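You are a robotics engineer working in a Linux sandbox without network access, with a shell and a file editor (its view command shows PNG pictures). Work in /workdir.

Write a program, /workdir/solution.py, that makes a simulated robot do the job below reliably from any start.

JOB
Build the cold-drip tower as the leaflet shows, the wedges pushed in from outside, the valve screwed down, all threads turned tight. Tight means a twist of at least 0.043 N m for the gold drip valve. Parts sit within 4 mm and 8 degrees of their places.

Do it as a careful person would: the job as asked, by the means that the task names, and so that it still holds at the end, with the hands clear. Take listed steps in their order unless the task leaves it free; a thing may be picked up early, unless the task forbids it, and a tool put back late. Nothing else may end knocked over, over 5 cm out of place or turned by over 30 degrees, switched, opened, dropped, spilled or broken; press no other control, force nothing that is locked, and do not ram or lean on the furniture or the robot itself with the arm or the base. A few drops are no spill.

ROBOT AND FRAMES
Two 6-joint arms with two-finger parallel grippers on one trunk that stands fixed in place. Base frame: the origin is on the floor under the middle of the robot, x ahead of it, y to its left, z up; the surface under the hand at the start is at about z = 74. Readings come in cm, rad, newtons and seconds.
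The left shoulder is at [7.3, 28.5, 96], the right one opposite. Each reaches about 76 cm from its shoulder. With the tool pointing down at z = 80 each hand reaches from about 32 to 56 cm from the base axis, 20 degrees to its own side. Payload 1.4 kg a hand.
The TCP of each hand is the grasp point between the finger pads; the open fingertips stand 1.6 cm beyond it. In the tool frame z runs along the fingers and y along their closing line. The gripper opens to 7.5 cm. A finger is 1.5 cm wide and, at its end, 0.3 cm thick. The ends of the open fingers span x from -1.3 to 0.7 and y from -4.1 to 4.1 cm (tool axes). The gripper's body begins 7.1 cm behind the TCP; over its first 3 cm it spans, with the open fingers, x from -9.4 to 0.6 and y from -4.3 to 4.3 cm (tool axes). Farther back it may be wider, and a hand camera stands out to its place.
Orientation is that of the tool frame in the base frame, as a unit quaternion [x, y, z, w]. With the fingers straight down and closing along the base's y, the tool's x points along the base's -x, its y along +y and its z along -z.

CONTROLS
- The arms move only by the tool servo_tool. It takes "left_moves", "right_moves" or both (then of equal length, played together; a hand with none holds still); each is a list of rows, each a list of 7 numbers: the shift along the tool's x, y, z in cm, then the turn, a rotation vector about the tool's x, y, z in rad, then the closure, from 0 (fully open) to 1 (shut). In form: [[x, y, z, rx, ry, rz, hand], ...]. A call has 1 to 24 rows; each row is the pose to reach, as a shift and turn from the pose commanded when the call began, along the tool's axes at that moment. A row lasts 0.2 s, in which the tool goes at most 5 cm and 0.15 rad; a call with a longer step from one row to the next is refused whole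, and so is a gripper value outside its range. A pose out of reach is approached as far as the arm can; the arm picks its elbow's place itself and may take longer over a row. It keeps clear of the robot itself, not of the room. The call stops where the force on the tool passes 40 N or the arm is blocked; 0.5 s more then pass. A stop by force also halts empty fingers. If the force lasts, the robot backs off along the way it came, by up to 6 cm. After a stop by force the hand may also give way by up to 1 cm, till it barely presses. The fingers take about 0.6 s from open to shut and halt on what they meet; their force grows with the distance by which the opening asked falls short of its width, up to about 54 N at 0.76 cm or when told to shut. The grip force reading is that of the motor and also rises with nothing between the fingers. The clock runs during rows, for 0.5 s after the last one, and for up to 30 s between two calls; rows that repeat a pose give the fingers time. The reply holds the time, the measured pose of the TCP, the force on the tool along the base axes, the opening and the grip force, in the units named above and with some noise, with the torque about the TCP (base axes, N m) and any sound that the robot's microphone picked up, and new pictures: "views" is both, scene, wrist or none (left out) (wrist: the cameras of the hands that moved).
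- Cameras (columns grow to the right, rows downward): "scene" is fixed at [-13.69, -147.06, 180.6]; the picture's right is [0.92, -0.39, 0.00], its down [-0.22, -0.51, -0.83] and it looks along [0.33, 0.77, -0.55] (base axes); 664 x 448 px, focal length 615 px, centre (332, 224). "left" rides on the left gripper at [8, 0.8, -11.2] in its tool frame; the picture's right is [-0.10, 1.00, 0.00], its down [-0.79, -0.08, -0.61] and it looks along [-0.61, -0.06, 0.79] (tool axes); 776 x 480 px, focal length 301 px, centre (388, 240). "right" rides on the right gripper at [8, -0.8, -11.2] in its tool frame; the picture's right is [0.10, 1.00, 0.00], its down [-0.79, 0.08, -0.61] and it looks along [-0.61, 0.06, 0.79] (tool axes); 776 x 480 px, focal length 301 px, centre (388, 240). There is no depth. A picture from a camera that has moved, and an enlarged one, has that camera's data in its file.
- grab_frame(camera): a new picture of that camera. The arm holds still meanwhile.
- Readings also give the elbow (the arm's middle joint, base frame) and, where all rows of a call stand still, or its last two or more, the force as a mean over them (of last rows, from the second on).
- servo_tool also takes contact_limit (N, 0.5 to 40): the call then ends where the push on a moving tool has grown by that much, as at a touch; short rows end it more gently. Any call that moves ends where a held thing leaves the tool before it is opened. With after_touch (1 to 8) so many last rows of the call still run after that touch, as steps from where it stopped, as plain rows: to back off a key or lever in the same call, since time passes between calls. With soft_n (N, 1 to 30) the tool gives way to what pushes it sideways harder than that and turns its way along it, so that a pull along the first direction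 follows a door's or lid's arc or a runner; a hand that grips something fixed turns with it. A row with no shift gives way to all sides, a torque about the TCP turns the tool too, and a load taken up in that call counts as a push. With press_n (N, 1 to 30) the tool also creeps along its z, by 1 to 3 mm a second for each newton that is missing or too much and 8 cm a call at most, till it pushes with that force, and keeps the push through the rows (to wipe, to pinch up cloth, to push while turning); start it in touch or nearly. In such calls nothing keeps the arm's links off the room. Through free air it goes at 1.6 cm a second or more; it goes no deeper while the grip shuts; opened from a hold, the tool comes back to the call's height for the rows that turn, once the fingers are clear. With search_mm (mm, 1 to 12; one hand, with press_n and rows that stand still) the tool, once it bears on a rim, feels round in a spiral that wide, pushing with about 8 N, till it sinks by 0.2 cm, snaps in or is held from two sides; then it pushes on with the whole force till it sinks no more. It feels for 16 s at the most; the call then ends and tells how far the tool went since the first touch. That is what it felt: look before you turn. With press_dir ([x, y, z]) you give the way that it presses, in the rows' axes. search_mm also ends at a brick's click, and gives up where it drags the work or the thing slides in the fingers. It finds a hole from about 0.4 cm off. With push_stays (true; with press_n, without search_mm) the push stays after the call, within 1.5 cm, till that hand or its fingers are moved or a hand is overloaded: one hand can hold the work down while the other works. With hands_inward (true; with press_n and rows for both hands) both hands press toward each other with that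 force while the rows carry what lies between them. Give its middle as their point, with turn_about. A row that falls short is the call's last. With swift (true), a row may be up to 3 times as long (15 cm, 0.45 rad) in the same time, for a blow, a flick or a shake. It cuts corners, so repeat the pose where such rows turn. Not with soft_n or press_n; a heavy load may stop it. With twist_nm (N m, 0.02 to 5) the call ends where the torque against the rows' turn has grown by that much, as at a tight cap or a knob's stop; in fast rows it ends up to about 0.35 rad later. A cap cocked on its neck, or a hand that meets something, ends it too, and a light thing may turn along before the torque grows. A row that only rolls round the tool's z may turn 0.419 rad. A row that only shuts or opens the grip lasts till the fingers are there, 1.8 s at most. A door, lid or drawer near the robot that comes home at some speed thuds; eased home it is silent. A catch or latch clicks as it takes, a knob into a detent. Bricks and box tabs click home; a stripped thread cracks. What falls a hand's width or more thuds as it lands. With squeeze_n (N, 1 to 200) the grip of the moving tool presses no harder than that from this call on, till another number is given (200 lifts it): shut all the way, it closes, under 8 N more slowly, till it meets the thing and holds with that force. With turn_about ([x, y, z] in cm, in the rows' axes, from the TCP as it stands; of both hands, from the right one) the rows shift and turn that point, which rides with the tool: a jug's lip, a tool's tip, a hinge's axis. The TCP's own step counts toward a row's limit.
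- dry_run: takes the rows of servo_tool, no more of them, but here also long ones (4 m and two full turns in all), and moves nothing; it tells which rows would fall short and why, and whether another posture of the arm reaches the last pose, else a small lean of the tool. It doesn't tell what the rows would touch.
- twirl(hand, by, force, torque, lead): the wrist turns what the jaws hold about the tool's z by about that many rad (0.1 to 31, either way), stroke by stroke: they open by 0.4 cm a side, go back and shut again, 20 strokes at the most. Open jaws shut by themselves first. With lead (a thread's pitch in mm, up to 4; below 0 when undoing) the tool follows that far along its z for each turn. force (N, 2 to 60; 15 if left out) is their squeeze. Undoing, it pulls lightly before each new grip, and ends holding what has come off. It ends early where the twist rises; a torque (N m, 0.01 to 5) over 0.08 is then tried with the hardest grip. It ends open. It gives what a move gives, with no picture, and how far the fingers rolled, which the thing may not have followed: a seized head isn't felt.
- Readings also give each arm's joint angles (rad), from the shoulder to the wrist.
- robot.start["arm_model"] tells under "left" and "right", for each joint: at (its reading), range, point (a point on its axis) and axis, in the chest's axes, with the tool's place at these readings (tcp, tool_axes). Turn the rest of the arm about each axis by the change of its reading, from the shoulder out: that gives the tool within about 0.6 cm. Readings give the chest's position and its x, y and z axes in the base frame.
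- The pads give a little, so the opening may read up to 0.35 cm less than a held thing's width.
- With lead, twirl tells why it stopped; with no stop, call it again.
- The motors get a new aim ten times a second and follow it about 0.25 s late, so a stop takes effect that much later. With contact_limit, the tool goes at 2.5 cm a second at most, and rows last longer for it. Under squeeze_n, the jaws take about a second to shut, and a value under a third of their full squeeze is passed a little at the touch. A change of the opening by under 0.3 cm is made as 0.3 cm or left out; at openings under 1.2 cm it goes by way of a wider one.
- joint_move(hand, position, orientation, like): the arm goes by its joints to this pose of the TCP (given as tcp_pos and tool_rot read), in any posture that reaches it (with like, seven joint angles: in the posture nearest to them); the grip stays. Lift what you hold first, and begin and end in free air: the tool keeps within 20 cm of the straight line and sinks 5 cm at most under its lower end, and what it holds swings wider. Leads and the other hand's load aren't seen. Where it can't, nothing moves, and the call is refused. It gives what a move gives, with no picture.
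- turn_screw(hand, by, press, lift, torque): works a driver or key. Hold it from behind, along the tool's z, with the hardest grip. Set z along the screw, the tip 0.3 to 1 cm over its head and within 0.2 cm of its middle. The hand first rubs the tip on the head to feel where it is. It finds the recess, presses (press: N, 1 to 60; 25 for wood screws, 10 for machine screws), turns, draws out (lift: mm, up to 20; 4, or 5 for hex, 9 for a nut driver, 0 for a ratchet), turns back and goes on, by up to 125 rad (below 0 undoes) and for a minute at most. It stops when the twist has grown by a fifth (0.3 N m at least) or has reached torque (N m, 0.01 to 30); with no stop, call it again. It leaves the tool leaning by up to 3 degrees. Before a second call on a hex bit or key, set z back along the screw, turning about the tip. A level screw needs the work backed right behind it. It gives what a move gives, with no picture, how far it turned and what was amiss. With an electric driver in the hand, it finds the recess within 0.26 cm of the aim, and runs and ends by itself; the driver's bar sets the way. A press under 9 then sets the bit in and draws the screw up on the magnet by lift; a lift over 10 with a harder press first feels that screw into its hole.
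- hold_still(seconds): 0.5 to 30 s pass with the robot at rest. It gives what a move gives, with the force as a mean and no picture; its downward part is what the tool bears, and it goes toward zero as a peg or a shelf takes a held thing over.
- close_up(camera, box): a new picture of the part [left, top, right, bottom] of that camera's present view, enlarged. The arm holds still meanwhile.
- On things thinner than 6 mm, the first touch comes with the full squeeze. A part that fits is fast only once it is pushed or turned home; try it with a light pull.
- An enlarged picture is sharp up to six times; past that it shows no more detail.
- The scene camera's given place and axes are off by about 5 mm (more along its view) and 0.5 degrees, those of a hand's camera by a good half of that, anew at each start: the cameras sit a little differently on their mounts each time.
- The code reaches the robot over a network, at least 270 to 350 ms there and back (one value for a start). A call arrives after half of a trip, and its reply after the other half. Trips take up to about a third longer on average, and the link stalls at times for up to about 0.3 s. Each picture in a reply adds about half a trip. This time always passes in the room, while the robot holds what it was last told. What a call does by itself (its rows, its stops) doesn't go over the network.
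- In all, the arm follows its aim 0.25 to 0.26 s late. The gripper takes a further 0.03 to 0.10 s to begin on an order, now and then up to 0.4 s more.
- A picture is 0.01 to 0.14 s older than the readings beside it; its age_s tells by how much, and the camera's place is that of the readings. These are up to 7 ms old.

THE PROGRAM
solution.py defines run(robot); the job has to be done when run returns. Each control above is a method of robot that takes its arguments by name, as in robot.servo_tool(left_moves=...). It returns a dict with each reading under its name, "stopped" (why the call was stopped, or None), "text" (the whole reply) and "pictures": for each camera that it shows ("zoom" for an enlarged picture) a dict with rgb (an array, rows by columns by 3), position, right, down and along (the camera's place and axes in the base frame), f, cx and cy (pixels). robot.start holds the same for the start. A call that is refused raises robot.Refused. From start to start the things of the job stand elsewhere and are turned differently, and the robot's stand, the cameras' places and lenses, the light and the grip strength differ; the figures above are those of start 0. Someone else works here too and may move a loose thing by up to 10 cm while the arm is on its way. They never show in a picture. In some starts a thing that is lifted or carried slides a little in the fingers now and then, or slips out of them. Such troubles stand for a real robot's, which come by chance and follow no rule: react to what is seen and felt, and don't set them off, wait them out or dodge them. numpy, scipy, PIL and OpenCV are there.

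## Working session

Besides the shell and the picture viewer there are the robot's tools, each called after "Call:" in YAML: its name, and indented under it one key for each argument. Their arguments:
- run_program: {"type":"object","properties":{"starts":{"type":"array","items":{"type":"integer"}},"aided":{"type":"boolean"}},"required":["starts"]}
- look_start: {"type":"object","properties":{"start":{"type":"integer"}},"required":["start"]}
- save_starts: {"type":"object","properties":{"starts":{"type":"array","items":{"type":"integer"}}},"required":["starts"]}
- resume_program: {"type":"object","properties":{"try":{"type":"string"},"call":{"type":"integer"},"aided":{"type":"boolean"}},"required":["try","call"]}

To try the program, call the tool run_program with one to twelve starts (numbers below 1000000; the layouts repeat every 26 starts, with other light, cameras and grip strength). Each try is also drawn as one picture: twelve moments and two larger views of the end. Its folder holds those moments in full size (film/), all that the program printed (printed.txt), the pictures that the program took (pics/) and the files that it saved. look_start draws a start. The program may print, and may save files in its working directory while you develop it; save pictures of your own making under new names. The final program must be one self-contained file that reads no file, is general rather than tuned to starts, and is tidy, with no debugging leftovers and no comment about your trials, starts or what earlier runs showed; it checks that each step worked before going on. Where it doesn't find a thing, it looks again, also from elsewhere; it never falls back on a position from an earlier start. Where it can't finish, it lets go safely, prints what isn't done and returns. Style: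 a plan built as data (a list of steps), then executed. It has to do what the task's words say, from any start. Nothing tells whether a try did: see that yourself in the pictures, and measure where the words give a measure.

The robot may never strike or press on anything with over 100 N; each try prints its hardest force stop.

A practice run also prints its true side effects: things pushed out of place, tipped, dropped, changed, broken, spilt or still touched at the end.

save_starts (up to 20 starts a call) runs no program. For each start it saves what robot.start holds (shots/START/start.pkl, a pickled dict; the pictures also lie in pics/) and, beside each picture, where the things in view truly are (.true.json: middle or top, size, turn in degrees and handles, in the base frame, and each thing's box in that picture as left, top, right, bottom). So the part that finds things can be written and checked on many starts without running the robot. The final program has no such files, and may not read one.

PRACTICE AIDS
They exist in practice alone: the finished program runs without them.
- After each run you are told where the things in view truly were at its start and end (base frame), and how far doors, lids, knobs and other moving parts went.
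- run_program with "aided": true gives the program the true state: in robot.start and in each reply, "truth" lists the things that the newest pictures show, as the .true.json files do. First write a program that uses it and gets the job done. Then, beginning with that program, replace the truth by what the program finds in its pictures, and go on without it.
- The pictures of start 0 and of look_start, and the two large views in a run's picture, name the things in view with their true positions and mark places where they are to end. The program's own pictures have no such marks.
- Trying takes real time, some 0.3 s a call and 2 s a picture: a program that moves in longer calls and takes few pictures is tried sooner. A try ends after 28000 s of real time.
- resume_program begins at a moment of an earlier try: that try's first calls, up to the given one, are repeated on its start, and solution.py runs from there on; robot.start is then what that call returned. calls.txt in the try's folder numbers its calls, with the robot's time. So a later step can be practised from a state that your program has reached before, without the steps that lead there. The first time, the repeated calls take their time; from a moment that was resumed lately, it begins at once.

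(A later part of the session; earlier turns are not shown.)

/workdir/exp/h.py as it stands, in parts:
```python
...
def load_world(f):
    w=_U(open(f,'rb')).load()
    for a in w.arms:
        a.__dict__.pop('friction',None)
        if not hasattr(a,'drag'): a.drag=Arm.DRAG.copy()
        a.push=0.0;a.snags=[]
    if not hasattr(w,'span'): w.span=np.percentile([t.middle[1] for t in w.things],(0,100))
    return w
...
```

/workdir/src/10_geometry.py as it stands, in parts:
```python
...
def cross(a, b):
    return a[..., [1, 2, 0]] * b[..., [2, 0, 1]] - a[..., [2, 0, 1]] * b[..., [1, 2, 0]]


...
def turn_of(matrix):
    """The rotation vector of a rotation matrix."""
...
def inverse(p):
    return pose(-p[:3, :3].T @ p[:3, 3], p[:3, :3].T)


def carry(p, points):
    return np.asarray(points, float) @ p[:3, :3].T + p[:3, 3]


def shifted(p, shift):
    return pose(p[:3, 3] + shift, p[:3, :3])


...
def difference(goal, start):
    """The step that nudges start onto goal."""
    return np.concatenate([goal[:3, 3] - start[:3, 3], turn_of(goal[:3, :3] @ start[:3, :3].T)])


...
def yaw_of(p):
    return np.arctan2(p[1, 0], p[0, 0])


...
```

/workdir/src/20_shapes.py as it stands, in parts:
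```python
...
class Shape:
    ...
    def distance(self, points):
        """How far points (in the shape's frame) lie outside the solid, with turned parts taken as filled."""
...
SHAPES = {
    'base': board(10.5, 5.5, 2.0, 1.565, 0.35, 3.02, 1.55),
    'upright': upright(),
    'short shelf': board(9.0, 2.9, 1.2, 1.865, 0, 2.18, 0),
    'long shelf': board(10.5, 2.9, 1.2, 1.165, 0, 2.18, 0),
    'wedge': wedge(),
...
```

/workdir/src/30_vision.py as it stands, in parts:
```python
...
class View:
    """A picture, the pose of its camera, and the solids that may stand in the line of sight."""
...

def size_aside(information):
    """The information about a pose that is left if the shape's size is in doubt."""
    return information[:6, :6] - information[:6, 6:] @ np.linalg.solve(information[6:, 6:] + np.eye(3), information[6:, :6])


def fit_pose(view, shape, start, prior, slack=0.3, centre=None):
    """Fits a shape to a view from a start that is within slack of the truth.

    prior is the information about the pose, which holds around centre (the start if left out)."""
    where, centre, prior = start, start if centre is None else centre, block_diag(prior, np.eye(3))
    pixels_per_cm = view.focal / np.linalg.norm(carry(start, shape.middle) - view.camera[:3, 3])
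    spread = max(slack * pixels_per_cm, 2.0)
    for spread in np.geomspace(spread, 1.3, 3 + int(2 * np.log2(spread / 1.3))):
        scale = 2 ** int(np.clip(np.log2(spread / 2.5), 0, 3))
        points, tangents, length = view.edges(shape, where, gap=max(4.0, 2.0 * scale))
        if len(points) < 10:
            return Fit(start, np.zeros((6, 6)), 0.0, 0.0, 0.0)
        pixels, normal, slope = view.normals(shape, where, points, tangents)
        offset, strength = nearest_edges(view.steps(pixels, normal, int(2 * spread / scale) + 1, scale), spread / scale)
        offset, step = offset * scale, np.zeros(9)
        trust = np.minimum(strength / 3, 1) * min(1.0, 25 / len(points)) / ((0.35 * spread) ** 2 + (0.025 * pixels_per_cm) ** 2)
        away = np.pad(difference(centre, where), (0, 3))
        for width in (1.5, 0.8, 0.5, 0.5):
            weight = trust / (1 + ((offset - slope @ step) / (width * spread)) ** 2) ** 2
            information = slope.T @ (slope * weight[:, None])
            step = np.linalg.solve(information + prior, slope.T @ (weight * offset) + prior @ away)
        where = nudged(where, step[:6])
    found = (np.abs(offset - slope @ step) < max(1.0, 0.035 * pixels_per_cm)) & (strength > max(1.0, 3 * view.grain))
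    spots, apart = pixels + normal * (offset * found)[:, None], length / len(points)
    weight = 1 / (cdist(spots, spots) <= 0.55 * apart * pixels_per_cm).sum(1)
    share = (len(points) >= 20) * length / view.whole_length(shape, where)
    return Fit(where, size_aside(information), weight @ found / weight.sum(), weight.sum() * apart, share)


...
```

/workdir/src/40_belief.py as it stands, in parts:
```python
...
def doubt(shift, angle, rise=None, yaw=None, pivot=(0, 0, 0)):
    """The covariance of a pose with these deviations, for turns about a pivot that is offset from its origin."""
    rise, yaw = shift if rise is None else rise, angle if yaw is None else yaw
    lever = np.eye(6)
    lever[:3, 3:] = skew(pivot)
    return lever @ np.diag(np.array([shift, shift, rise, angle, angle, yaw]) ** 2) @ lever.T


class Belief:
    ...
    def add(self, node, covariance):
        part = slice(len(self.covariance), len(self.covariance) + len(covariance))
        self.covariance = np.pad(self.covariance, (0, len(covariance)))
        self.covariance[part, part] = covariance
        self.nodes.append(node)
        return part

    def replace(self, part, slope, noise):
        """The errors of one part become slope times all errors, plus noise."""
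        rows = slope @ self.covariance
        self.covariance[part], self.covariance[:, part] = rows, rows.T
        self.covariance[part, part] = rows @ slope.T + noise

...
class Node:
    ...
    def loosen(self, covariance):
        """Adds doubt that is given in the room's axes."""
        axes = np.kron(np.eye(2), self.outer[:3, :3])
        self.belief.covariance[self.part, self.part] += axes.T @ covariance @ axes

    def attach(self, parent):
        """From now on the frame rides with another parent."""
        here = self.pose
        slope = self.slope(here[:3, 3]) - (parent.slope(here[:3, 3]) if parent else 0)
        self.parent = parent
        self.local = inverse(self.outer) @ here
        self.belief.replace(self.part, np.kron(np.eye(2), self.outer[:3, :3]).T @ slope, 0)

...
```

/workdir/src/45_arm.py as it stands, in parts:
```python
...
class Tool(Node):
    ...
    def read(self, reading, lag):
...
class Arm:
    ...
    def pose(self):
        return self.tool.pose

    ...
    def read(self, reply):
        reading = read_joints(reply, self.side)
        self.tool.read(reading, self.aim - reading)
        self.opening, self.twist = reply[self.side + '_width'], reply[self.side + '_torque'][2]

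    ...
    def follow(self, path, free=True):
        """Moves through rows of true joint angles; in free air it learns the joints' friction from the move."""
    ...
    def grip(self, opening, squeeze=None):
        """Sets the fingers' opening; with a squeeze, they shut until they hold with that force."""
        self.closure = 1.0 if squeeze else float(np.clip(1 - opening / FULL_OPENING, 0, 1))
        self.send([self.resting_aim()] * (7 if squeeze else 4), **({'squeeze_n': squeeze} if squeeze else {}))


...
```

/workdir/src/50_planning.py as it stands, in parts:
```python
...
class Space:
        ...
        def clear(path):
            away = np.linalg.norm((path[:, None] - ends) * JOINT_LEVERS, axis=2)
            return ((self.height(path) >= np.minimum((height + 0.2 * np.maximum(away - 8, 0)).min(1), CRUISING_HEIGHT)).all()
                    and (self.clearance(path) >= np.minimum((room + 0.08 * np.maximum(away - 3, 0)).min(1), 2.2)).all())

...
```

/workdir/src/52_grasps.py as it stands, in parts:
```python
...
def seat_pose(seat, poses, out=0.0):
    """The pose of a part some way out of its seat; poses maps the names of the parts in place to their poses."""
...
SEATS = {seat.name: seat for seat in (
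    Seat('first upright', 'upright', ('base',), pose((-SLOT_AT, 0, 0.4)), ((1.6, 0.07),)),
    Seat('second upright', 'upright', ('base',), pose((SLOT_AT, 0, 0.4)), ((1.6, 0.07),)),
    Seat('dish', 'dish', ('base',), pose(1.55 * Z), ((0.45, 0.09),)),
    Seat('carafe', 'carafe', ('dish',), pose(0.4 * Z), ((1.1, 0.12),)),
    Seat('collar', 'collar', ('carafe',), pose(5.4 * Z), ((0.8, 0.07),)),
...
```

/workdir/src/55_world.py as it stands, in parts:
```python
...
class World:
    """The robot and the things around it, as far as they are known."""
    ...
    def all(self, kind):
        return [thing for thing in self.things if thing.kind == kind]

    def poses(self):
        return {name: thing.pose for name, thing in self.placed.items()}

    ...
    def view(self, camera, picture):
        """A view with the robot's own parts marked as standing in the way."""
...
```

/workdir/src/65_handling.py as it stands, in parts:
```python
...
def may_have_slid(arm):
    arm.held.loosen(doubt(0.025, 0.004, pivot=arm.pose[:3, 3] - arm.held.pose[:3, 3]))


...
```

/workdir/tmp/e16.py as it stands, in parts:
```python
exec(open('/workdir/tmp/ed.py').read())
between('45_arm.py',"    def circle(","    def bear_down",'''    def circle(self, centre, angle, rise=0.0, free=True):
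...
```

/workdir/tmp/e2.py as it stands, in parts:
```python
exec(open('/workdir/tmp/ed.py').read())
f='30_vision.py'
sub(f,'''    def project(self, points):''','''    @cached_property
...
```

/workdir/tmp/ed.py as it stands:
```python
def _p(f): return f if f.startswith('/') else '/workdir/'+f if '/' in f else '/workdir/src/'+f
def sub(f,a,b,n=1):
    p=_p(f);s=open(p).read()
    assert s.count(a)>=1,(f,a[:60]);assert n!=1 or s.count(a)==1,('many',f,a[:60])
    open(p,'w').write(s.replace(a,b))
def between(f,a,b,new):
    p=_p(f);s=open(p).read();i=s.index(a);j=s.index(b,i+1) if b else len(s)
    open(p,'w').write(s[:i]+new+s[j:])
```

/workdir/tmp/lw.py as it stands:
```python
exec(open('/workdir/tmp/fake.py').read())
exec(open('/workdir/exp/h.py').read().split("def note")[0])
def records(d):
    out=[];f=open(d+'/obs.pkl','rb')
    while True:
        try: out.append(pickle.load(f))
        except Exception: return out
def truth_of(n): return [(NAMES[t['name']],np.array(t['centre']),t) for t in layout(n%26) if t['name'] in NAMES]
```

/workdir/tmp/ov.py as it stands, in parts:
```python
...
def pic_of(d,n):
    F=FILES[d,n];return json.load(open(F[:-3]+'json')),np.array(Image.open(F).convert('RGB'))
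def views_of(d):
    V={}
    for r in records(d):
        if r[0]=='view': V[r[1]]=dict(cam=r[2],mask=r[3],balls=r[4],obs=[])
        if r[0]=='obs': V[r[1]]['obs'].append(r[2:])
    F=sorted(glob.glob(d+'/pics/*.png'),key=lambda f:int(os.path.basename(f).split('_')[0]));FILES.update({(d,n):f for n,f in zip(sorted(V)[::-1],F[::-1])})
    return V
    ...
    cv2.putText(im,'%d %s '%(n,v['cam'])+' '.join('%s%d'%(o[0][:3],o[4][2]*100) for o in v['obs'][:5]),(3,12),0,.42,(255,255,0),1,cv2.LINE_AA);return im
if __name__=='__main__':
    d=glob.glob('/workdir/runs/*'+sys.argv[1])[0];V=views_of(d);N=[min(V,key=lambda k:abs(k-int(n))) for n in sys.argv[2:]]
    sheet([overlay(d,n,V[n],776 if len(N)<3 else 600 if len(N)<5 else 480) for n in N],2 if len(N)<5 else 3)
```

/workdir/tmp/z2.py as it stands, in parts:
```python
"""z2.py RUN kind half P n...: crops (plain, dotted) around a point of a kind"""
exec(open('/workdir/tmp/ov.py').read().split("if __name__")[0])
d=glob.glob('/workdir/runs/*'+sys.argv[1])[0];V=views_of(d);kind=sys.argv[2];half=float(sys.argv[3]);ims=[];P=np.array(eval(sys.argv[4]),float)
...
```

```bash
cd /workdir && cat > tmp/rp.py <<'E'
"""rp.py: passive replay of a recorded step with the present vision code.  replay(run, n0, n1, seat name)"""
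exec(open('/workdir/tmp/ov.py').read().split("if __name__")[0])
np.set_printoptions(suppress=True,linewidth=200)
_R={}
def replay(run,n0,n1,name,show=lambda *a:None):
    d=glob.glob('/workdir/runs/*'+run)[0]
    if d not in _R: _R.clear();views_of(d);_R[d]=records(d)
    w=load_world(glob.glob(d+'/w_%04d_*'%n0)[0]);seat=next(s for s in SEATS if s.name==name) if not isinstance(SEATS,dict) else SEATS[name]
    cams={'left':w.left.camera,'right':w.right.camera,'scene':w.scene};held=None;part=None;done=set();sup=[w.placed[k] for k in seat.on]
    for r in _R[d]:
        if r[1]<=n0 or r[0]=='truth': continue
        if r[1]>n1: break
        if r[0]=='call':
            for a,aim in zip(w.arms,r[5]): a.aim=aim;a.read(r[4])
            if r[3].get('squeeze_n'):
                arm=min(w.arms,key=lambda a:a.opening);part=min(w.all(seat.kind),key=lambda t:t.shape.distance(carry(inverse(t.pose),arm.pose[None,:3,3])).min())
                part.attach(arm.tool);g=inverse(part.local)
                if not part.shape.round and seat.kind!='carafe' and abs(part.local[1,3])<0.5: part.local=shifted(part.local,-part.local[1,3]*Y)
                part.loosen(doubt(0.1,0.02,pivot=arm.pose[:3,3]-part.pose[:3,3]));arm.held=held=part;w0=arm.opening;L0=part.local
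            elif held and arm.opening>w0+0.5:
                arm.held=held=None;part.attach(w.placed['base']);part.loosen(doubt(0.12,0.02))
        if r[0]=='view':
            p,im=pic_of(d,r[1]);view=w.view(cams[r[2]],{**p,'rgb':im});view.n=r[1]
            if held and r[2]==arm.side:
                may_have_slid(arm)
                for s in sup: s.loosen(doubt(0.015,0.0015))
        if r[0]=='obs':
            C=w.all(r[2])
            if not C: continue
            t=min(C,key=lambda t:np.linalg.norm(t.middle-carry(r[5],t.shape.middle)))
            if (r[1],id(t)) in done: continue
            done.add((r[1],id(t)));ok=w.follow(view,t,(1,3,7) if t.kind==seat.kind else (1,3) if t in sup else (1,))
            if t is part:
                G=[seat_pose(seat,w.poses(),0)];rel=inverse(G[0])@t.pose
                show(r[1],view,ok,w,part,rel,inverse(L0)@part.local if held else None)
    return w
_f=World.fit
def _fit(w,*a,**k):
    r=_f(w,*a,**k);w.last=r[0];return r
World.fit=_fit
def show(n,view,ok,w,part,rel,slid):
    b=inverse(w.placed['base'].pose)@part.pose
    print(n,view.source.name[0],ok,'%d'%(100*w.last.support),(b[:3,3]).round(2),(b[:2,2]*1e3).round(),'%.0f'%(((yaw_of(b)+np.pi/2)%np.pi-np.pi/2)*1e3),'' if slid is None else (turn_of(slid[:3,:3])*1e3).round())
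if __name__=='__main__':
    replay(sys.argv[1],int(sys.argv[2]),int(sys.argv[3]),sys.argv[4],show)
E
cat tmp/fake.py | head -8; time python3 tmp/rp.py 031_start3 193 250 "first upright"; sed -n 33,52p runs/031_start3/log.txt | cut -c1-200
```

```text
exec(open('/workdir/dev.py').read())
def layout(s):
    D={}
    for ss in (s,s+26):
      for c in ('scene','left','right'):
        f=f'/workdir/shots/{ss}/pics/000_{c}.true.json'
        if os.path.exists(f):
          for t in json.load(open(f))['things']: D[(t['name'],tuple(t['centre']))]=t
209 l True 99 [29.98 16.05  5.62] [-18.   0.] 1215 [ -7. -10.  24.]
215 l True 98 [-7.23  0.46  4.56] [-1. -9.] 3 [ -8.  -4. -14.]
217 l True 100 [-7.47  0.56  4.42] [  9. -15.] 6 [ -9.  -3. -15.]
220 l True 100 [-7.46  0.51  4.4 ] [ 11. -17.] 6 [ -9.  -3. -15.]
221 r True 87 [-7.44  0.59  4.47] [ 11. -23.] 15 [-6. -2. -6.]
223 l True 100 [-7.16  0.25  3.69] [-1. -9.] -5 [ -7.  -1. -11.]
224 r True 86 [-7.17  0.22  3.69] [ 0. -8.] -1 [-8.  0. -8.]
226 l True 100 [-7.13 -0.04  2.4 ] [-3.  5.] -0 [ -8.  -0. -11.]
227 r True 79 [-7.14 -0.06  2.4 ] [-2.  6.] 4 [-8.  1. -8.]
229 l True 100 [-7.14 -0.05  2.39] [-2.  5.] 0 [ -8.   0. -11.]
230 r True 78 [-7.15 -0.06  2.4 ] [-2.  6.] 4 [-9.  1. -8.]
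232 l True 100 [-7.14 -0.07  2.4 ] [-3.  6.] 1 [ -8.   0. -11.]
233 r True 81 [-7.15 -0.07  2.4 ] [-2.  6.] 4 [-8.  1. -8.]
235 l True 100 [-7.13 -0.07  2.39] [-3.  6.] 1 [ -8.   0. -11.]
236 r True 76 [-7.14 -0.06  2.4 ] [-3.  6.] 4 [-8.  1. -9.]
238 l True 100 [-7.08 -0.53  2.55] [-6. 17.] 2 [ -7.   0. -11.]
239 r True 80 [-7.09 -0.54  2.55] [-5. 17.] 4 [-8.  1. -9.]
241 l True 100 [-7.06 -0.49  2.51] [-5. 17.] 1 [ -8.   0. -11.]
242 r True 82 [-7.07 -0.46  2.51] [-5. 15.] 4 [-7.  1. -9.]
244 l True 100 [-7.1  -0.31  2.45] [-5. 11.] 1 [ -6.   0. -12.]
245 r True 80 [-7.11 -0.32  2.46] [-5. 12.] 4 [-7.  1. -9.]
247 l True 100 [-7.13 -0.12  2.41] [-5.  7.] 2 [ -7.   0. -11.]
248 r True 79 [-7.14 -0.15  2.4 ] [-4.  8.] 5 [-7.  1. -9.]
250 l True 100 [-7.16  0.07  2.07] [-4. -2.] 2 [ -7.   0. -12.]
 193  278.8 PICK upright left cost 0.57 tilt 40 [54.76 17.8  86.31]
 199  289.2   steer l tool z22.71 [ 0.7 -2.  -1.4] [-7  4  2] x0.4 F [-4.2, 1.1, -0.5] w 2.73  l:upr92 l:rac97 l:wed- l:upr90 l:upr94
 201  292.7   steer l tool z20.29 [2.  0.3 1.3] [ 6 -4  1] x0.8 F [-9.3, 1.3, -1.8] w 2.73  l:upr93
 203  295.9   steer l tool z18.71 [0.9 0.7 0.4] [ -2  -5 -31] x1.0 F [-9.2, 1.5, -1.0] w 2.73  l:upr93
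 205  299.0   steer l tool z18.79 [ 0.3  1.1 -0.6] [-10   3 -19] x0.7 F [-6.5, 1.3, -0.9] w 2.73  l:upr97
 209  307.0   held [-0.38 -1.15  1.23 27.95 -3.17 28.01] w 1.15
 209  307.0 PLACE first upright
 221  333.9   cams [[21.0, 4.0, 100.0], [13.0, -50.0, 95.0]]
 224  338.6   steer l upright z3.71 [ 0.4 -2.2  0.1] [-7 -3  3] x0.7 F [1.3, -1.8, 1.5] w 1.15 ac91 l:bas97 l:upr100 r:bas88 r:upr87 l:bas97 l:upr100 r:bas88 r:upr87
 227  342.2   steer l upright z2.42 [-0.  -1.2  0. ] [-3 -1 -3] x1.7 F [1.6, -1.6, 2.9] w 1.15  l:bas98 l:upr100 r:bas89 r:upr78
 230  345.7   steer l upright z2.43 [ 0.  -1.2  0. ] [-3 -1 -4] x1.7 F [1.0, 0.5, 1.4] w 1.15  l:bas98 l:upr100 r:bas90 r:upr78
 233  349.3   steer l upright z2.42 [-0. -1.  0.] [-3  0 -4] x1.4 F [-0.1, 0.4, 0.6] w 1.15  l:bas98 l:upr100 r:bas90 r:upr81
 236  352.7   steer l upright z2.43 [-0.  -1.2 -0. ] [-3  0 -4] x1.7 F [0.3, 1.2, 1.0] w 1.15  l:bas97 l:upr100 r:bas90 r:upr76
 239  356.2   steer l upright z2.57 [-2.1  3.2 -1.5] [ 7  6 -4] x3.8 F [1.1, -0.5, 0.8] w 1.15  l:bas98 l:upr100 r:bas90 r:upr80
 242  359.6   steer l upright z2.52 [-2.   2.3 -1.1] [ 5  5 -4] x2.8 F [1.5, -1.2, 2.1] w 1.15  l:bas98 l:upr100 r:bas89 r:upr82
 245  363.2   steer l upright z2.47 [-1.2  1.2 -0.6] [ 1  4 -4] x1.6 F [0.7, -0.5, 1.1] w 1.15  l:bas97 l:upr100 r:bas88 r:upr80
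 248  366.7   steer l upright z2.41 [-0.3 -0.3 -0. ] [-2  2 -5] x0.5 F [0.3, 0.1, 0.1] w 1.15  l:bas97 l:upr100 r:bas89 r:upr78
 254  373.9   DROP upright False gate 1.6 out 1.68 [ 0.  -0.8] r:upr80 l:bas98 l:upr100 r:bas90 r:upr80
 257  377.4   steer l upright z2.32 [ 1.  -0.3  0.8] [ -4  -5 -11] x1.1 F [0.0, 1.4, -5.4] w 1.15  l:bas98 l:upr99 r:bas88 r:upr77
 260  380.9   steer l upright z2.32 [ 0.  -0.5  0.7] [-6 -1 -6] x0.4 F [0.1, 2.1, -4.8] w 1.15  l:bas98 l:upr100 r:bas88 r:upr79
real	0m3.174s
user	0m2.841s
sys	0m0.146s
```

```bash
cd /workdir && cat > tmp/rp1.py <<'E'
exec(open('/workdir/tmp/rp.py').read().split("if __name__=='__main__':\n    replay")[0])
_e=View.edges
def edges(view,shape,where,**k):
    p,t,l=_e(view,shape,where,**k)
    if shape is SHAPES['upright'] and view.source.name=='left' and view.n>205:
        eye=carry(inverse(where),view.camera[:3,3]);keep=~((p[:,1]*np.sign(eye[1])<0)&(np.abs(t[:,2])>0.9));return p[keep],t[keep],l
    return p,t,l
def sh(n,*a):
    if n in (209,215,220,221,253,254,313,314,334,335): show(n,*a)
replay('031_start3',193,335,'first upright',sh)
View.edges=edges;print()
w=replay('031_start3',193,335,'first upright',sh)
E
python3 tmp/rp1.py; python3 tmp/ov.py 031_start3 209 215 220 221
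```

```text
209 l True 99 [29.98 16.05  5.62] [-18.   0.] 1215 [ -7. -10.  24.]
215 l True 98 [-7.23  0.46  4.56] [-1. -9.] 3 [ -8.  -4. -14.]
220 l True 100 [-7.46  0.51  4.4 ] [ 11. -17.] 6 [ -9.  -3. -15.]
221 r True 87 [-7.44  0.59  4.47] [ 11. -23.] 15 [-6. -2. -6.]
253 l True 100 [-7.17  0.09  2.07] [-4. -3.] 2 [ -6.   0. -12.]
254 r True 80 [-7.18  0.08  2.08] [-4. -3.] 5 [-7.  1. -9.]
313 l True 100 [-7.17  0.16  2.06] [-10.  -4.] 3 [ -1.  -0. -12.]
314 r True 78 [-7.17  0.17  2.07] [-9. -4.] 6 [ -1.   1. -10.]
334 l True 100 [-7.37 -0.16  1.87] [-2. -5.] 9 [ -1.   0. -12.]
335 r True 86 [-7.37 -0.14  1.9 ] [-1. -5.] 11 [ -1.   1. -10.]

209 l True 98 [29.98 16.04  5.62] [-18.   1.] 1213 [ -8. -10.  22.]
215 l True 99 [-7.08  0.47  4.55] [-6. -9.] 41 [-9. -9. 25.]
220 l True 100 [-7.31  0.52  4.4 ] [  5. -17.] 46 [-9. -9. 25.]
221 r True 89 [-7.33  0.75  4.42] [  3. -34.] 43 [ 6. -9. 21.]
253 l True 100 [-7.02  0.27  2.  ] [-12. -17.] 31 [11. -9. 18.]
254 r True 80 [-7.02  0.27  2.  ] [-11. -17.] 30 [10. -8. 18.]
313 l True 100 [-7.02  0.35  1.97] [-13. -11.] 28 [14. -8. 17.]
314 r True 79 [-7.02  0.37  1.98] [-13. -12.] 28 [14. -8. 17.]
334 l True 99 [-7.22  0.02  1.77] [ -3. -10.] 33 [14. -7. 17.]
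335 r True 80 [-7.23  0.03  1.77] [ -3. -10.] 32 [14. -7. 16.]
```

View /workdir/tmp/v.png

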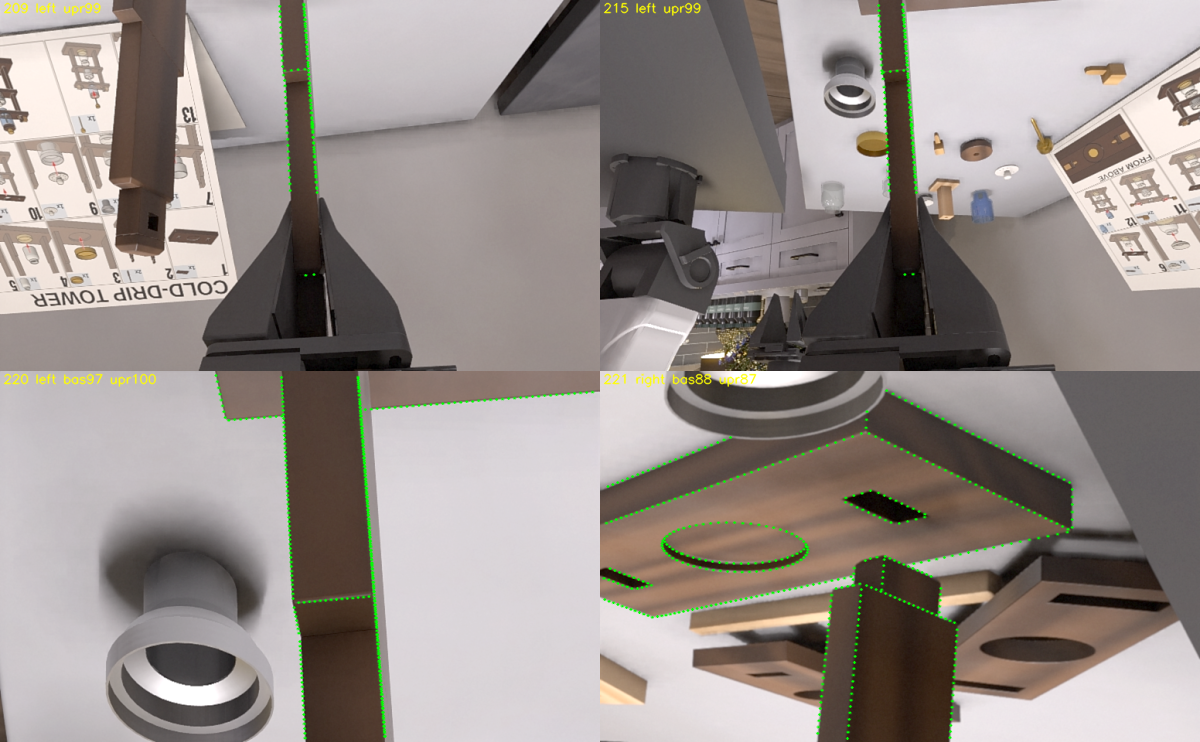

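```bash
cd /workdir
sed -n 1,118p src/20_shapes.py
```

```text
# ---------------------------------------------------------------- models of the things

class Shape:
    """A solid of boxes and one profile turned about z, with the edges that a camera can see on it."""
    SPACING = 0.08

    def __init__(self, boxes=(), profile=(), lines=(), rings=(), clear=False):
        self.boxes = np.array(boxes, float).reshape(-1, 3, 2)
        self.profile = np.array(profile, float).reshape(-1, 2)
        self.clear, self.rings = clear, rings
        self.round = not len(self.boxes)
        points, tangents = [], []
        for a, b in np.array(lines, float).reshape(-1, 2, 3):
            count = max(2, int(np.linalg.norm(b - a) / self.SPACING) - 1)
            points.append(a + np.outer(np.arange(1, count + 1) / (count + 1), b - a))
            tangents.append(np.tile(unit(b - a), (count, 1)))
        for radius, height in rings:
            a = np.linspace(0, 2 * np.pi, int(2 * np.pi * radius / self.SPACING), endpoint=False)
            points.append(np.column_stack([radius * np.cos(a), radius * np.sin(a), 0 * a + height]))
            tangents.append(np.column_stack([-np.sin(a), np.cos(a), 0 * a]))
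        self.points, self.tangents = np.vstack(points), np.vstack(tangents)
        self.labels = np.concatenate([np.full(len(p), i) for i, p in enumerate(points)])
        self.walls = np.hstack([self.profile, np.roll(self.profile, -1, axis=0)])
        self.walls = self.walls[self.walls[:, 0] + self.walls[:, 2] > 0]
        low, high = self.points.min(0), self.points.max(0)
        if self.round:
            high = np.array([*[self.profile[:, 0].max()] * 2, self.profile[:, 1].max()])
            low = np.array([-high[0], -high[0], self.profile[:, 1].min()])
        self.low, self.high = low, high
        self.middle, self.radius = (low + high) / 2, np.linalg.norm(high - low) / 2
        self.corners = np.array(list(itertools.product(*zip(low, high))))
        self.drums = np.array([(max(r0, r1), z0, z1) for r0, z0, r1, z1 in self.walls if z1 > z0 and self.round]).reshape(-1, 3)
        self.hull, self.pieces = self.points[::9], [np.array(list(itertools.product(*part))) for part in self.boxes]
        if self.round:
            a = np.arange(12) * np.pi / 6
            self.pieces = [np.vstack([np.column_stack([r * np.cos(a), r * np.sin(a), 0 * a + z]) for r, z in wall.reshape(2, 2)])
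                           for wall in self.walls if wall[3] > wall[1]]
            self.hull = np.vstack(self.pieces)

    def distance(self, points):
        """How far points (in the shape's frame) lie outside the solid, with turned parts taken as filled."""
        if self.round:
            radius, low, high = self.drums.T
            beyond = np.stack([np.hypot(points[:, :1], points[:, 1:2]) - radius,
                               np.abs(points[:, 2:] - (low + high) / 2) - (high - low) / 2], -1)
        else:
            beyond = np.abs(points[:, None] - self.boxes.mean(2)) - (self.boxes[..., 1] - self.boxes[..., 0]) / 2
        return (np.sqrt((np.maximum(beyond, 0) ** 2).sum(2)) + np.minimum(beyond.max(2), 0)).min(1)

    def outline(self, eye):
        """Points and tangents of the lines along which the outer turned walls end, seen from the eye."""
        points, tangents = [np.zeros((0, 3))], [np.zeros((0, 3))]
        reach, bearing, before = np.hypot(eye[0], eye[1]) + 1e-9, np.arctan2(eye[1], eye[0]), None
        for r0, z0, r1, z1 in self.walls[:self.walls[:, 3].argmax() + 2] if self.round else ():
            cosine = (r0 + (r1 - r0) * (eye[2] - z0) / (max(z1 - z0, 1e-6))) / reach
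            angle = np.arccos(np.clip(cosine, -1, 1))
            count = int(np.hypot(r1 - r0, z1 - z0) / self.SPACING) - 1
            for side in (-1, 1):
                if count >= 3 and abs(cosine) < 0.95:
                    a = bearing + side * angle
                    start, end = (np.array([r * np.cos(a), r * np.sin(a), z]) for r, z in ((r0, z0), (r1, z1)))
                    points.append(start + np.outer(np.arange(1, count + 1) / (count + 1), end - start))
                    tangents.append(np.tile(unit(end - start), (count, 1)))
                if before is not None and (r0, z0) not in self.rings and r0 > 0:
                    a = bearing + side * np.arange(before, angle, self.SPACING / r0)
                    points.append(np.column_stack([r0 * np.cos(a), r0 * np.sin(a), 0 * a + z0]))
                    tangents.append(np.column_stack([-np.sin(a), np.cos(a), 0 * a]))
            before = angle
        return np.vstack(points), np.vstack(tangents)

    def hides(self, points, eye):
        """Which of the points (in the shape's frame) the solid hides from the eye."""
        hidden = np.zeros(len(points), bool)
        if self.clear:
            return hidden
        ray = unit(eye - points) + 1e-9
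        length = np.linalg.norm(eye - points, axis=1)[:, None]
        if len(self.boxes):
            ends = (self.boxes[None] - points[:, None, :, None]) / ray[:, None, :, None]
            near = np.minimum(ends[..., 0], ends[..., 1]).max(2)
            far = np.maximum(ends[..., 0], ends[..., 1]).min(2)
            hidden |= (np.minimum(far, length) - np.maximum(near, 0) > 0.06).any(1)
        if len(self.walls):
            r0, z0, r1, z1 = self.walls.T
            (px, py, pz), (dx, dy, dz) = points.T[:, :, None], ray.T[:, :, None]
            level = z0 == z1
            t = (z0[level] - pz) / dz
            radius = np.hypot(px + t * dx, py + t * dy)
            hidden |= ((t > 0.06) & (t < length) & ((radius - r0[level]) * (radius - r1[level]) < 0)).any(1)
            r0, z0, r1, z1 = self.walls[~level].T
            slope = (r1 - r0) / (z1 - z0)
            radius = r0 + slope * (pz - z0)
            a = dx ** 2 + dy ** 2 - (slope * dz) ** 2 + 1e-12
            b = px * dx + py * dy - radius * slope * dz
            root = b ** 2 - a * (px ** 2 + py ** 2 - radius ** 2)
            for sign in (-1, 1):
                t = (sign * np.sqrt(np.abs(root)) - b) / a
                z = pz + t * dz
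                hidden |= ((root > 1e-3) & (t > 0.06) & (t < length) & ((z - z0) * (z - z1) < 0)).any(1)
        return hidden


def loop(points):
    return list(zip(points, points[1:] + points[:1]))


def frame_lines(x0, x1, y, z):
    return loop([(x0, -y, z), (x1, -y, z), (x1, y, z), (x0, y, z)])


def post_lines(x0, x1, y, z0, z1):
    return [((x, side, z0), (x, side, z1)) for x in (x0, x1) for side in (-y, y)]


def box_lines(x0, x1, y, z0, z1):
    return frame_lines(x0, x1, y, z0) + frame_lines(x0, x1, y, z1) + post_lines(x0, x1, y, z0, z1)
```

```bash
cd /workdir && head -22 src/10_geometry.py && python3 - <<'E'
exec(open('/workdir/tmp/ed.py').read())
sub('30_vision.py','''def size_aside(''','''def rivals(spots, normal, points, tangents, reach, blur):
    """Which edge points were matched to the same spot in the picture as a point of another edge, far behind or before it."""
    i, j = cKDTree(spots).query_pairs(np.hypot(reach, blur), output_type='ndarray').T
    same = (np.abs(((spots[i] - spots[j]) * normal[i]).sum(1)) < blur) & (np.abs((normal[i] * normal[j]).sum(1)) > 0.97)
    same &= np.linalg.norm(cross(points[i] - points[j], tangents[i]), axis=1) > 0.7
    return np.isin(np.arange(len(spots)), [i[same], j[same]])


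def size_aside(''')
sub('30_vision.py','''        away = np.pad(difference(centre, where), (0, 3))
''','''        spots, apart = pixels + normal * offset[:, None], length / len(points)
        trust *= ~rivals(spots, normal, points, tangents, 0.6 * apart * pixels_per_cm, 1.2 * scale)
        away = np.pad(difference(centre, where), (0, 3))
''')
sub('30_vision.py','''    spots, apart = pixels + normal * (offset * found)[:, None], length / len(points)
''','''    spots = np.where(found[:, None], spots, pixels)
''')
E
grep -n "^from\|^import" src/10_geometry.py; head -12 dev.py
```

```text
"""Builds the cold-drip tower of the leaflet with two soft arms.

Every part has an edge model that is fitted to the pictures of the hand cameras.  The fits calibrate
the arms, find the parts and steer each part into its seat.  Lengths are in cm and angles in rad.
"""
import itertools
from collections import namedtuple
from functools import cached_property

import cv2
import numpy as np
from scipy.linalg import block_diag
from scipy.spatial.distance import cdist
from scipy.spatial.transform import Rotation

cv2.setNumThreads(1)

TABLE = 74.0
X, Y, Z = np.eye(3)
DEG = np.pi / 180


6:import itertools
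7:from collections import namedtuple
8:from functools import cached_property
10:import cv2
11:import numpy as np
12:from scipy.linalg import block_diag
13:from scipy.spatial.distance import cdist
14:from scipy.spatial.transform import Rotation
import glob,pickle,sys,json,time,os
os.environ.setdefault('OPENBLAS_NUM_THREADS','1')
for _f in sorted(glob.glob('/workdir/src/*.py')): exec(compile(open(_f).read(),_f,'exec'))
from PIL import Image
np.set_printoptions(precision=3,suppress=True,linewidth=170)
NAMES={'walnut tower base':'base','walnut upright':'upright','bamboo wedge':'wedge','short walnut shelf':'short shelf','long walnut shelf':'long shelf','gold drip dish':'dish','small glass carafe':'carafe','white carafe collar':'collar','short brewing glass':'brewing glass','steel tea basket':'basket','white drip spreader':'spreader','tall blue water glass':'blue glass','round walnut lid':'lid','gold drip valve':'valve'}
def true_pose(t):
    k=NAMES.get(t['name'])
    if k is None: return None,None
    S=SHAPES[k];R=turn(Z*t['yaw']*DEG)
    if k=='wedge':R=R@turn(Z*np.pi)
    if k=='valve':R=R@turn(Y*t['tilt']*DEG)
```

```bash
cd /workdir && python3 - <<'E'
exec(open('/workdir/tmp/ed.py').read())
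sub('10_geometry.py','from scipy.spatial.distance','from scipy.spatial import cKDTree\nfrom scipy.spatial.distance')
sub('30_vision.py','0.6 * apart * pixels_per_cm, 1.2 * scale','apart * pixels_per_cm, 1.2 * scale')
E
cat > tmp/rp2.py <<'E'
"""rp2.py RUN...: believed lateral error (mm) of each seated part at its last held look / after release, without and with a change"""
exec(open('/workdir/tmp/rp.py').read().split("if __name__=='__main__':\n    replay")[0])
new=rivals;old=lambda s,*a:np.zeros(len(s),bool)
for run in sys.argv[1:]:
    d=glob.glob('/workdir/runs/*'+run)[0];S=sorted(os.path.basename(f) for f in glob.glob(d+'/w_*'))
    for a,b in zip(S,S[1:]):
        name=b.split('_')[2].replace('-',' ')
        if name not in [s.name for s in (SEATS.values() if isinstance(SEATS,dict) else SEATS)] or name=='valve': continue
        out=[]
        for rivals in (old,new):
            L=[]
            def sh(n,view,ok,w,part,rel,slid):
                seat=next(s for s in (SEATS.values() if isinstance(SEATS,dict) else SEATS) if s.name==name)
                L.append((slid is not None,rel[:3,3]*10,0 if part.shape.round else ((yaw_of(rel)+np.pi/2)%np.pi-np.pi/2)*1e3,np.arccos(rel[2,2])*1e3,ok))
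            try: replay(run,int(a[2:6]),min(int(b[2:6]),int(a[2:6])+200),name,sh)
            except Exception as e: out.append(repr(e)[:30]);continue
            H=[l for l in L if l[0]]
            out.append(' '.join('[%4.1f %4.1f %4.1f|%3.0f %3.0f]'%(*l[1],l[2],l[3]) for l in (H[-1:]+L[-1:]))+' %d'%sum(l[4] is False for l in L))
        print(run[-1],'%-14s'%name,'   '.join(out),flush=True)
E
python3 tmp/rp1.py | head -10; (python3 tmp/rp2.py 031_start2 031_start4 > tmp/a.txt 2>&1 &  python3 tmp/rp2.py 031_start5 031_start6 > tmp/b.txt 2>&1; wait); cat tmp/a.txt tmp/b.txt
```

```text
209 l True 98 [29.94 16.02  5.65] [-18.   1.] 1210 [ -8.  -5. -19.]
215 l True 99 [-7.13  0.55  4.57] [-4. -9.] 38 [ -9.  -4. -20.]
220 l True 100 [-7.31  0.58  4.45] [  5. -18.] 43 [ -9.  -4. -21.]
221 r True 88 [-7.33  0.75  4.43] [  4. -33.] 43 [  5.  -4. -22.]
253 l True 100 [-7.01  0.28  1.99] [-12. -17.] 33 [ 11.  -5. -23.]
254 r True 80 [-7.01  0.28  1.99] [-12. -17.] 32 [ 11.  -5. -24.]
313 l True 100 [-7.01  0.36  1.96] [-12. -11.] 30 [ 14.  -4. -24.]
314 r True 79 [-7.01  0.38  1.97] [-13. -12.] 30 [ 15.  -4. -25.]
334 l True 97 [-7.21  0.03  1.77] [ -3. -10.] 34 [ 14.  -3. -25.]
335 r True 80 [-7.22  0.05  1.76] [ -3. -10.] 34 [ 15.  -3. -25.]
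2 first upright  [-0.1  0.3  0.3| -2   3] [-1.5 -0.7  1.8|-29   2] 0   [-0.0  0.4  0.3| -1   3] [-1.6 -2.1  1.1| -2   5] 0
2 second upright [-0.6 -0.0  0.6| -1   2] [-0.8 -0.2  0.4|-11   3] 0   [ 0.1  0.2  0.2|  8   3] [ 0.3  0.3  0.5|  7   0] 0
2 dish           [161.0 -217.8 -19.1|  0 659] [161.0 -217.8 -19.1|  0 659] 6   [161.0 -217.8 -19.1|  0 659] [161.0 -217.8 -19.1|  0 659] 5
2 carafe         [-392.4 -53.1  1.5|  0 192] [-392.4 -53.1  1.5|  0 192] 0   [-390.7 -50.3 -8.3|  0 208] [-390.7 -50.3 -8.3|  0 208] 0
2 collar         [-631.7 -203.5 70.9|  0 419] [-631.7 -203.5 70.9|  0 419] 0   [-631.8 -203.1 71.5|  0 420] [-631.8 -203.1 71.5|  0 420] 0
2 short shelf    [398.3 612.7 148.8|913 949] [398.3 612.7 148.8|913 949] 0   [393.9 615.9 148.7|921 951] [393.9 615.9 148.7|921 951] 0
2 brewing glass  [-287.6 -160.5 13.0|  0 653] [-287.6 -160.5 13.0|  0 653] 1   [-287.6 -160.5 13.0|  0 653] [-287.6 -160.5 13.0|  0 653] 1
2 basket         [-190.4 -288.6 -118.4|  0   4] [-190.4 -288.6 -118.4|  0   4] 2   [-190.4 -288.7 -118.1|  0   3] [-190.4 -288.7 -118.1|  0   3] 2
2 spreader       [ 1.2  0.3  0.7|  0   8] [ 1.1  0.3 -0.1|  0   6] 0   [ 1.2  0.3  0.7|  0   8] [ 1.1  0.3 -0.1|  0   6] 0
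2 long shelf     [174.4 440.8 -128.3|726 977] [174.4 440.8 -128.3|726 977] 1   [171.1 441.4 -130.5|735 977] [171.1 441.4 -130.5|735 977] 1
2 first wedge    [-6.5 -0.6  0.0| -4   2] [-6.2 -0.4 -0.8| -3   9] 0   [-6.3 -0.5 -0.5| -2   3] [-6.2 -0.3 -0.8| -0   8] 0
2 second wedge   [-10.7  0.1  0.0| 22  11] [-10.9 -0.1 -0.9| 22  17] 0   [-10.7  0.1  0.0| 22  11] [-10.9 -0.1 -0.9| 23  17] 0
2 blue glass     [ 1.0 -0.3  1.6|  0   2] [ 2.1 -2.1  0.9|  0  11] 0   [ 0.8 -0.5  1.5|  0   8] [ 2.1 -2.0  1.0|  0  13] 0
2 lid            [ 0.0  0.1  0.1|  0  10] [-0.3 -1.0 -0.6|  0   6] 0   [ 0.0  0.1  0.1|  0  10] [-0.3 -0.9 -0.5|  0   6] 0
4 first upright  [-0.5 -0.1  0.4|  1   2] [-0.2 -0.1  0.2| 12   2] 0   [ 0.1 -0.0  0.2| 14   3] [-0.2 -0.1  0.2| 12   2] 0
4 second upright [-0.6 -0.1  0.9| -0   3] [-0.5 -0.1  1.0|  5   6] 0   [ 0.2  0.2  0.4| 15   2] [ 0.1  0.1  0.6| 21   4] 0
4 dish           [35.8 52.5 -1.6|  0 118] [35.9 53.9 -0.8|  0 113] 6   [35.4 53.8  2.1|  0   9] [35.5 55.2  2.8|  0  14] 6
4 carafe         [-1.2  0.5  0.2|  0   5] [-1.3  0.7 -0.1|  0   7] 0   [-1.2  0.5  0.2|  0   5] [-1.3  0.7 -0.1|  0   7] 0
4 collar         [ 0.1  0.0  1.4|  0   2] [ 0.1 -0.3 -1.0|  0   1] 0   [ 0.1  0.1  1.4|  0   1] [ 0.1 -0.3 -1.0|  0   1] 0
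4 short shelf    [-6.1 -235.4 422.7|-1250 1406] [-6.1 -235.4 422.7|-1250 1406] 1   [-4.8 -236.3 420.4|-1259 1406] [-4.8 -236.3 420.4|-1259 1406] 1
4 brewing glass  [-0.1  1.2  2.0|  0   5] [ 0.6  1.5  2.3|  0   8] 0   [-0.1  1.2  2.0|  0   5] [ 0.5  1.6  2.4|  0   8] 0
4 basket         [ 0.3 -0.2  1.5|  0  17] [-0.6 -0.4  0.8|  0  13] 0   [ 0.3 -0.2  1.5|  0  17] [-0.6 -0.4  0.8|  0  14] 0
4 spreader       [-0.2  0.2  0.2|  0   5] [-0.3  0.2 -0.1|  0   5] 0   [-0.2  0.2  0.2|  0   5] [-0.3  0.2 -0.1|  0   5] 0
4 long shelf     [149.7 -157.0 -80.0|-810 937] [149.7 -157.0 -80.0|-810 937] 17   [149.7 -157.1 -80.1|-810 937] [149.7 -157.1 -80.1|-810 937] 17
4 first wedge    [-10.7  0.0  0.0| -1   6] [-9.9 -0.3 -1.0|-11  10] 0   [-10.6  0.0  0.0|  0   5] [-9.7 -0.0 -0.7|-13  12] 0
4 second wedge   [-10.9 -2.4  0.0|-14  21] [-10.3 -2.2 -1.1|-17  14] 0   [-10.9 -2.4  0.0|-14  21] [-10.3 -2.2 -1.1|-16  14] 0
4 blue glass     [-0.3  0.0  0.3|  0   4] [ 2.1 -0.7  1.0|  0  21] 0   [-0.3  0.0  0.3|  0   4] [ 2.1 -0.7  1.0|  0  21] 0
4 lid            [-0.4  0.5  0.8|  0  16] [-0.5  0.3  0.2|  0  11] 0   [-0.4  0.5  0.8|  0  16] [-0.5  0.3  0.2|  0  11] 0
5 first upright  [-1.0  0.6 -0.8| -5   4] [-1.2  0.6 -0.1| -5   4] 0   [ 0.0  0.1 -0.2| 14   3] [ 0.5 -0.3  0.9| 16   3] 0
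5 second upright [-1.6 -2.6  1.2| -4  10] [-0.5 -1.3 -0.3|  2  10] 0   [-0.4 -1.0  0.9|  4   4] [-0.7 -1.5  0.2|  6   7] 0
5 dish           [-26.5 -150.4 31.7|  0 702] [-26.5 -150.4 31.7|  0 702] 7   [-26.5 -150.5 31.7|  0 702] [-26.5 -150.5 31.7|  0 702] 7
5 carafe         [-111.6 -31.1 -557.3|  0 1303] [-111.6 -31.1 -557.3|  0 1303] 0   [-111.7 -29.4 -558.0|  0 1306] [-111.7 -29.4 -558.0|  0 1306] 0
5 collar         [-57.0 -370.2 321.2|  0 929] [-57.0 -370.2 321.2|  0 929] 1   [-62.5 -418.2 268.6|  0 844] [-62.5 -418.2 268.6|  0 844] 1
5 short shelf    [-429.4 58.1 14.8|-216 301] [-429.4 58.1 14.8|-216 301] 3   [-429.2 58.6 14.8|-217 301] [-429.2 58.6 14.8|-217 301] 3
5 brewing glass  [321.7 -362.7 15.1|  0 1332] [321.7 -362.7 15.1|  0 1332] 1   [321.8 -362.7 15.1|  0 1332] [321.8 -362.7 15.1|  0 1332] 1
5 basket         [63.3 -303.7 721.8|  0 1350] [63.3 -303.7 721.8|  0 1350] 1   [64.1 -304.5 721.6|  0 1350] [64.1 -304.5 721.6|  0 1350] 1
5 spreader       [-0.2  0.3  0.4|  0   9] [ 0.1  0.5 -0.1|  0   6] 0   [-0.2  0.3  0.4|  0   9] [ 0.1  0.5 -0.1|  0   6] 0
5 long shelf     [332.6  8.6 -411.8|-34 1427] [332.6  8.6 -411.8|-34 1427] 4   [325.0 11.2 -409.7|-34 1422] [325.0 11.2 -409.7|-34 1422] 5
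5 first wedge    [-10.3  0.2  0.6| -3   2] [-9.6  0.4 -0.3| -4  14] 0   [-10.3  0.2  0.6| -4  12] [-9.5  0.5 -0.7| -5  15] 0
5 second wedge   [-9.6  0.1 -0.7| -5   8] [-9.9  0.3 -1.1| -6   8] 0   [-9.7  0.1 -0.7| -5   8] [-9.9  0.3 -1.1| -6   8] 0
5 blue glass     [ 0.2 -1.2  1.8|  0   2] [ 0.3 -0.4  1.4|  0   2] 0   [ 0.2 -1.2  1.8|  0   2] [ 0.3 -0.4  1.4|  0   2] 0
5 lid            [ 0.6 -0.1  0.2|  0  23] [ 0.3  0.3 -0.5|  0   5] 0   [ 0.6 -0.0  0.1|  0  23] [ 0.3  0.3 -0.5|  0   5] 0
6 first upright  [-0.8  0.3  0.4| -4   3] [-0.5  0.0  0.3| -3   1] 0   [-0.9  0.3  0.4| -4   3] [-0.5  0.0  0.3| -2   1] 0
6 second upright [-0.7  0.1  1.2| -6   2] [-1.7 -1.8  3.2|-12  12] 0   [-0.7  0.1  1.1| -4   2] [-0.6  0.0  0.1| -6  10] 0
6 dish           [-252.0 90.5 -152.8|  0 484] [-252.0 90.5 -152.8|  0 484] 2   [-252.1 90.3 -152.8|  0 484] [-252.1 90.3 -152.8|  0 484] 2
6 carafe         [48.8 -78.5 -101.4|  0 1014] [48.8 -78.5 -101.4|  0 1014] 1   [48.9 -78.6 -101.4|  0 1012] [48.9 -78.6 -101.4|  0 1012] 1
6 collar         [-282.7 -112.0 83.7|  0 569] [-282.7 -112.0 83.7|  0 569] 3   [-282.7 -112.1 83.7|  0 569] [-282.7 -112.1 83.7|  0 569] 4
6 short shelf    [46.8 247.8 -161.6|1181 919] [46.8 247.8 -161.6|1181 919] 0   [43.1 247.5 -163.3|1192 915] [43.1 247.5 -163.3|1192 915] 0
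6 brewing glass  [ 0.5 -0.3  1.3|  0   2] [ 0.6 -0.6  1.2|  0   7] 0   [ 0.5 -0.3  1.3|  0   2] [ 0.5 -0.2  1.2|  0   0] 0
6 basket         [-0.2  0.2  0.7|  0  10] [-0.1  0.1  0.4|  0   3] 5   [-0.2  0.2  0.7|  0  10] [-0.1  0.1  0.4|  0   3] 5
6 spreader       [-0.9 -0.1  2.0|  0  19] [ 0.1 -0.5  0.2|  0   3] 0   [-0.9 -0.1  2.0|  0  19] [ 0.1 -0.5  0.2|  0   3] 0
6 long shelf     [68.9 -258.9 -48.6|-490 394] [68.9 -258.9 -48.6|-490 394] 4   [68.9 -258.8 -48.8|-490 393] [68.9 -258.8 -48.8|-490 393] 4
6 first wedge    [-10.6 -0.2 -0.7|  3   6] [-10.7 -1.0 -0.6| 23   8] 0   [-10.5 -0.1 -0.7|  2   6] [-10.7 -0.9 -0.6| 23   9] 0
6 second wedge   [-9.8  0.3  0.4| -5   5] [-10.7  0.2 -0.8|-18   4] 0   [-9.7  0.3  0.4|-14  10] [-10.6  0.3 -0.8|-27   8] 0
6 blue glass     [-0.0 -0.0  1.3|  0   5] [ 2.2 -0.7  1.5|  0  30] 0   [-0.1 -0.0  1.3|  0   5] [ 0.9  0.2  0.5|  0   4] 0
6 lid            [ 0.5  0.3  1.2|  0  26] [-0.2  0.1 -0.6|  0   9] 0   [ 1.2  0.5  1.6|  0  16] [ 1.2  0.4 -1.9|  0   5] 0
```

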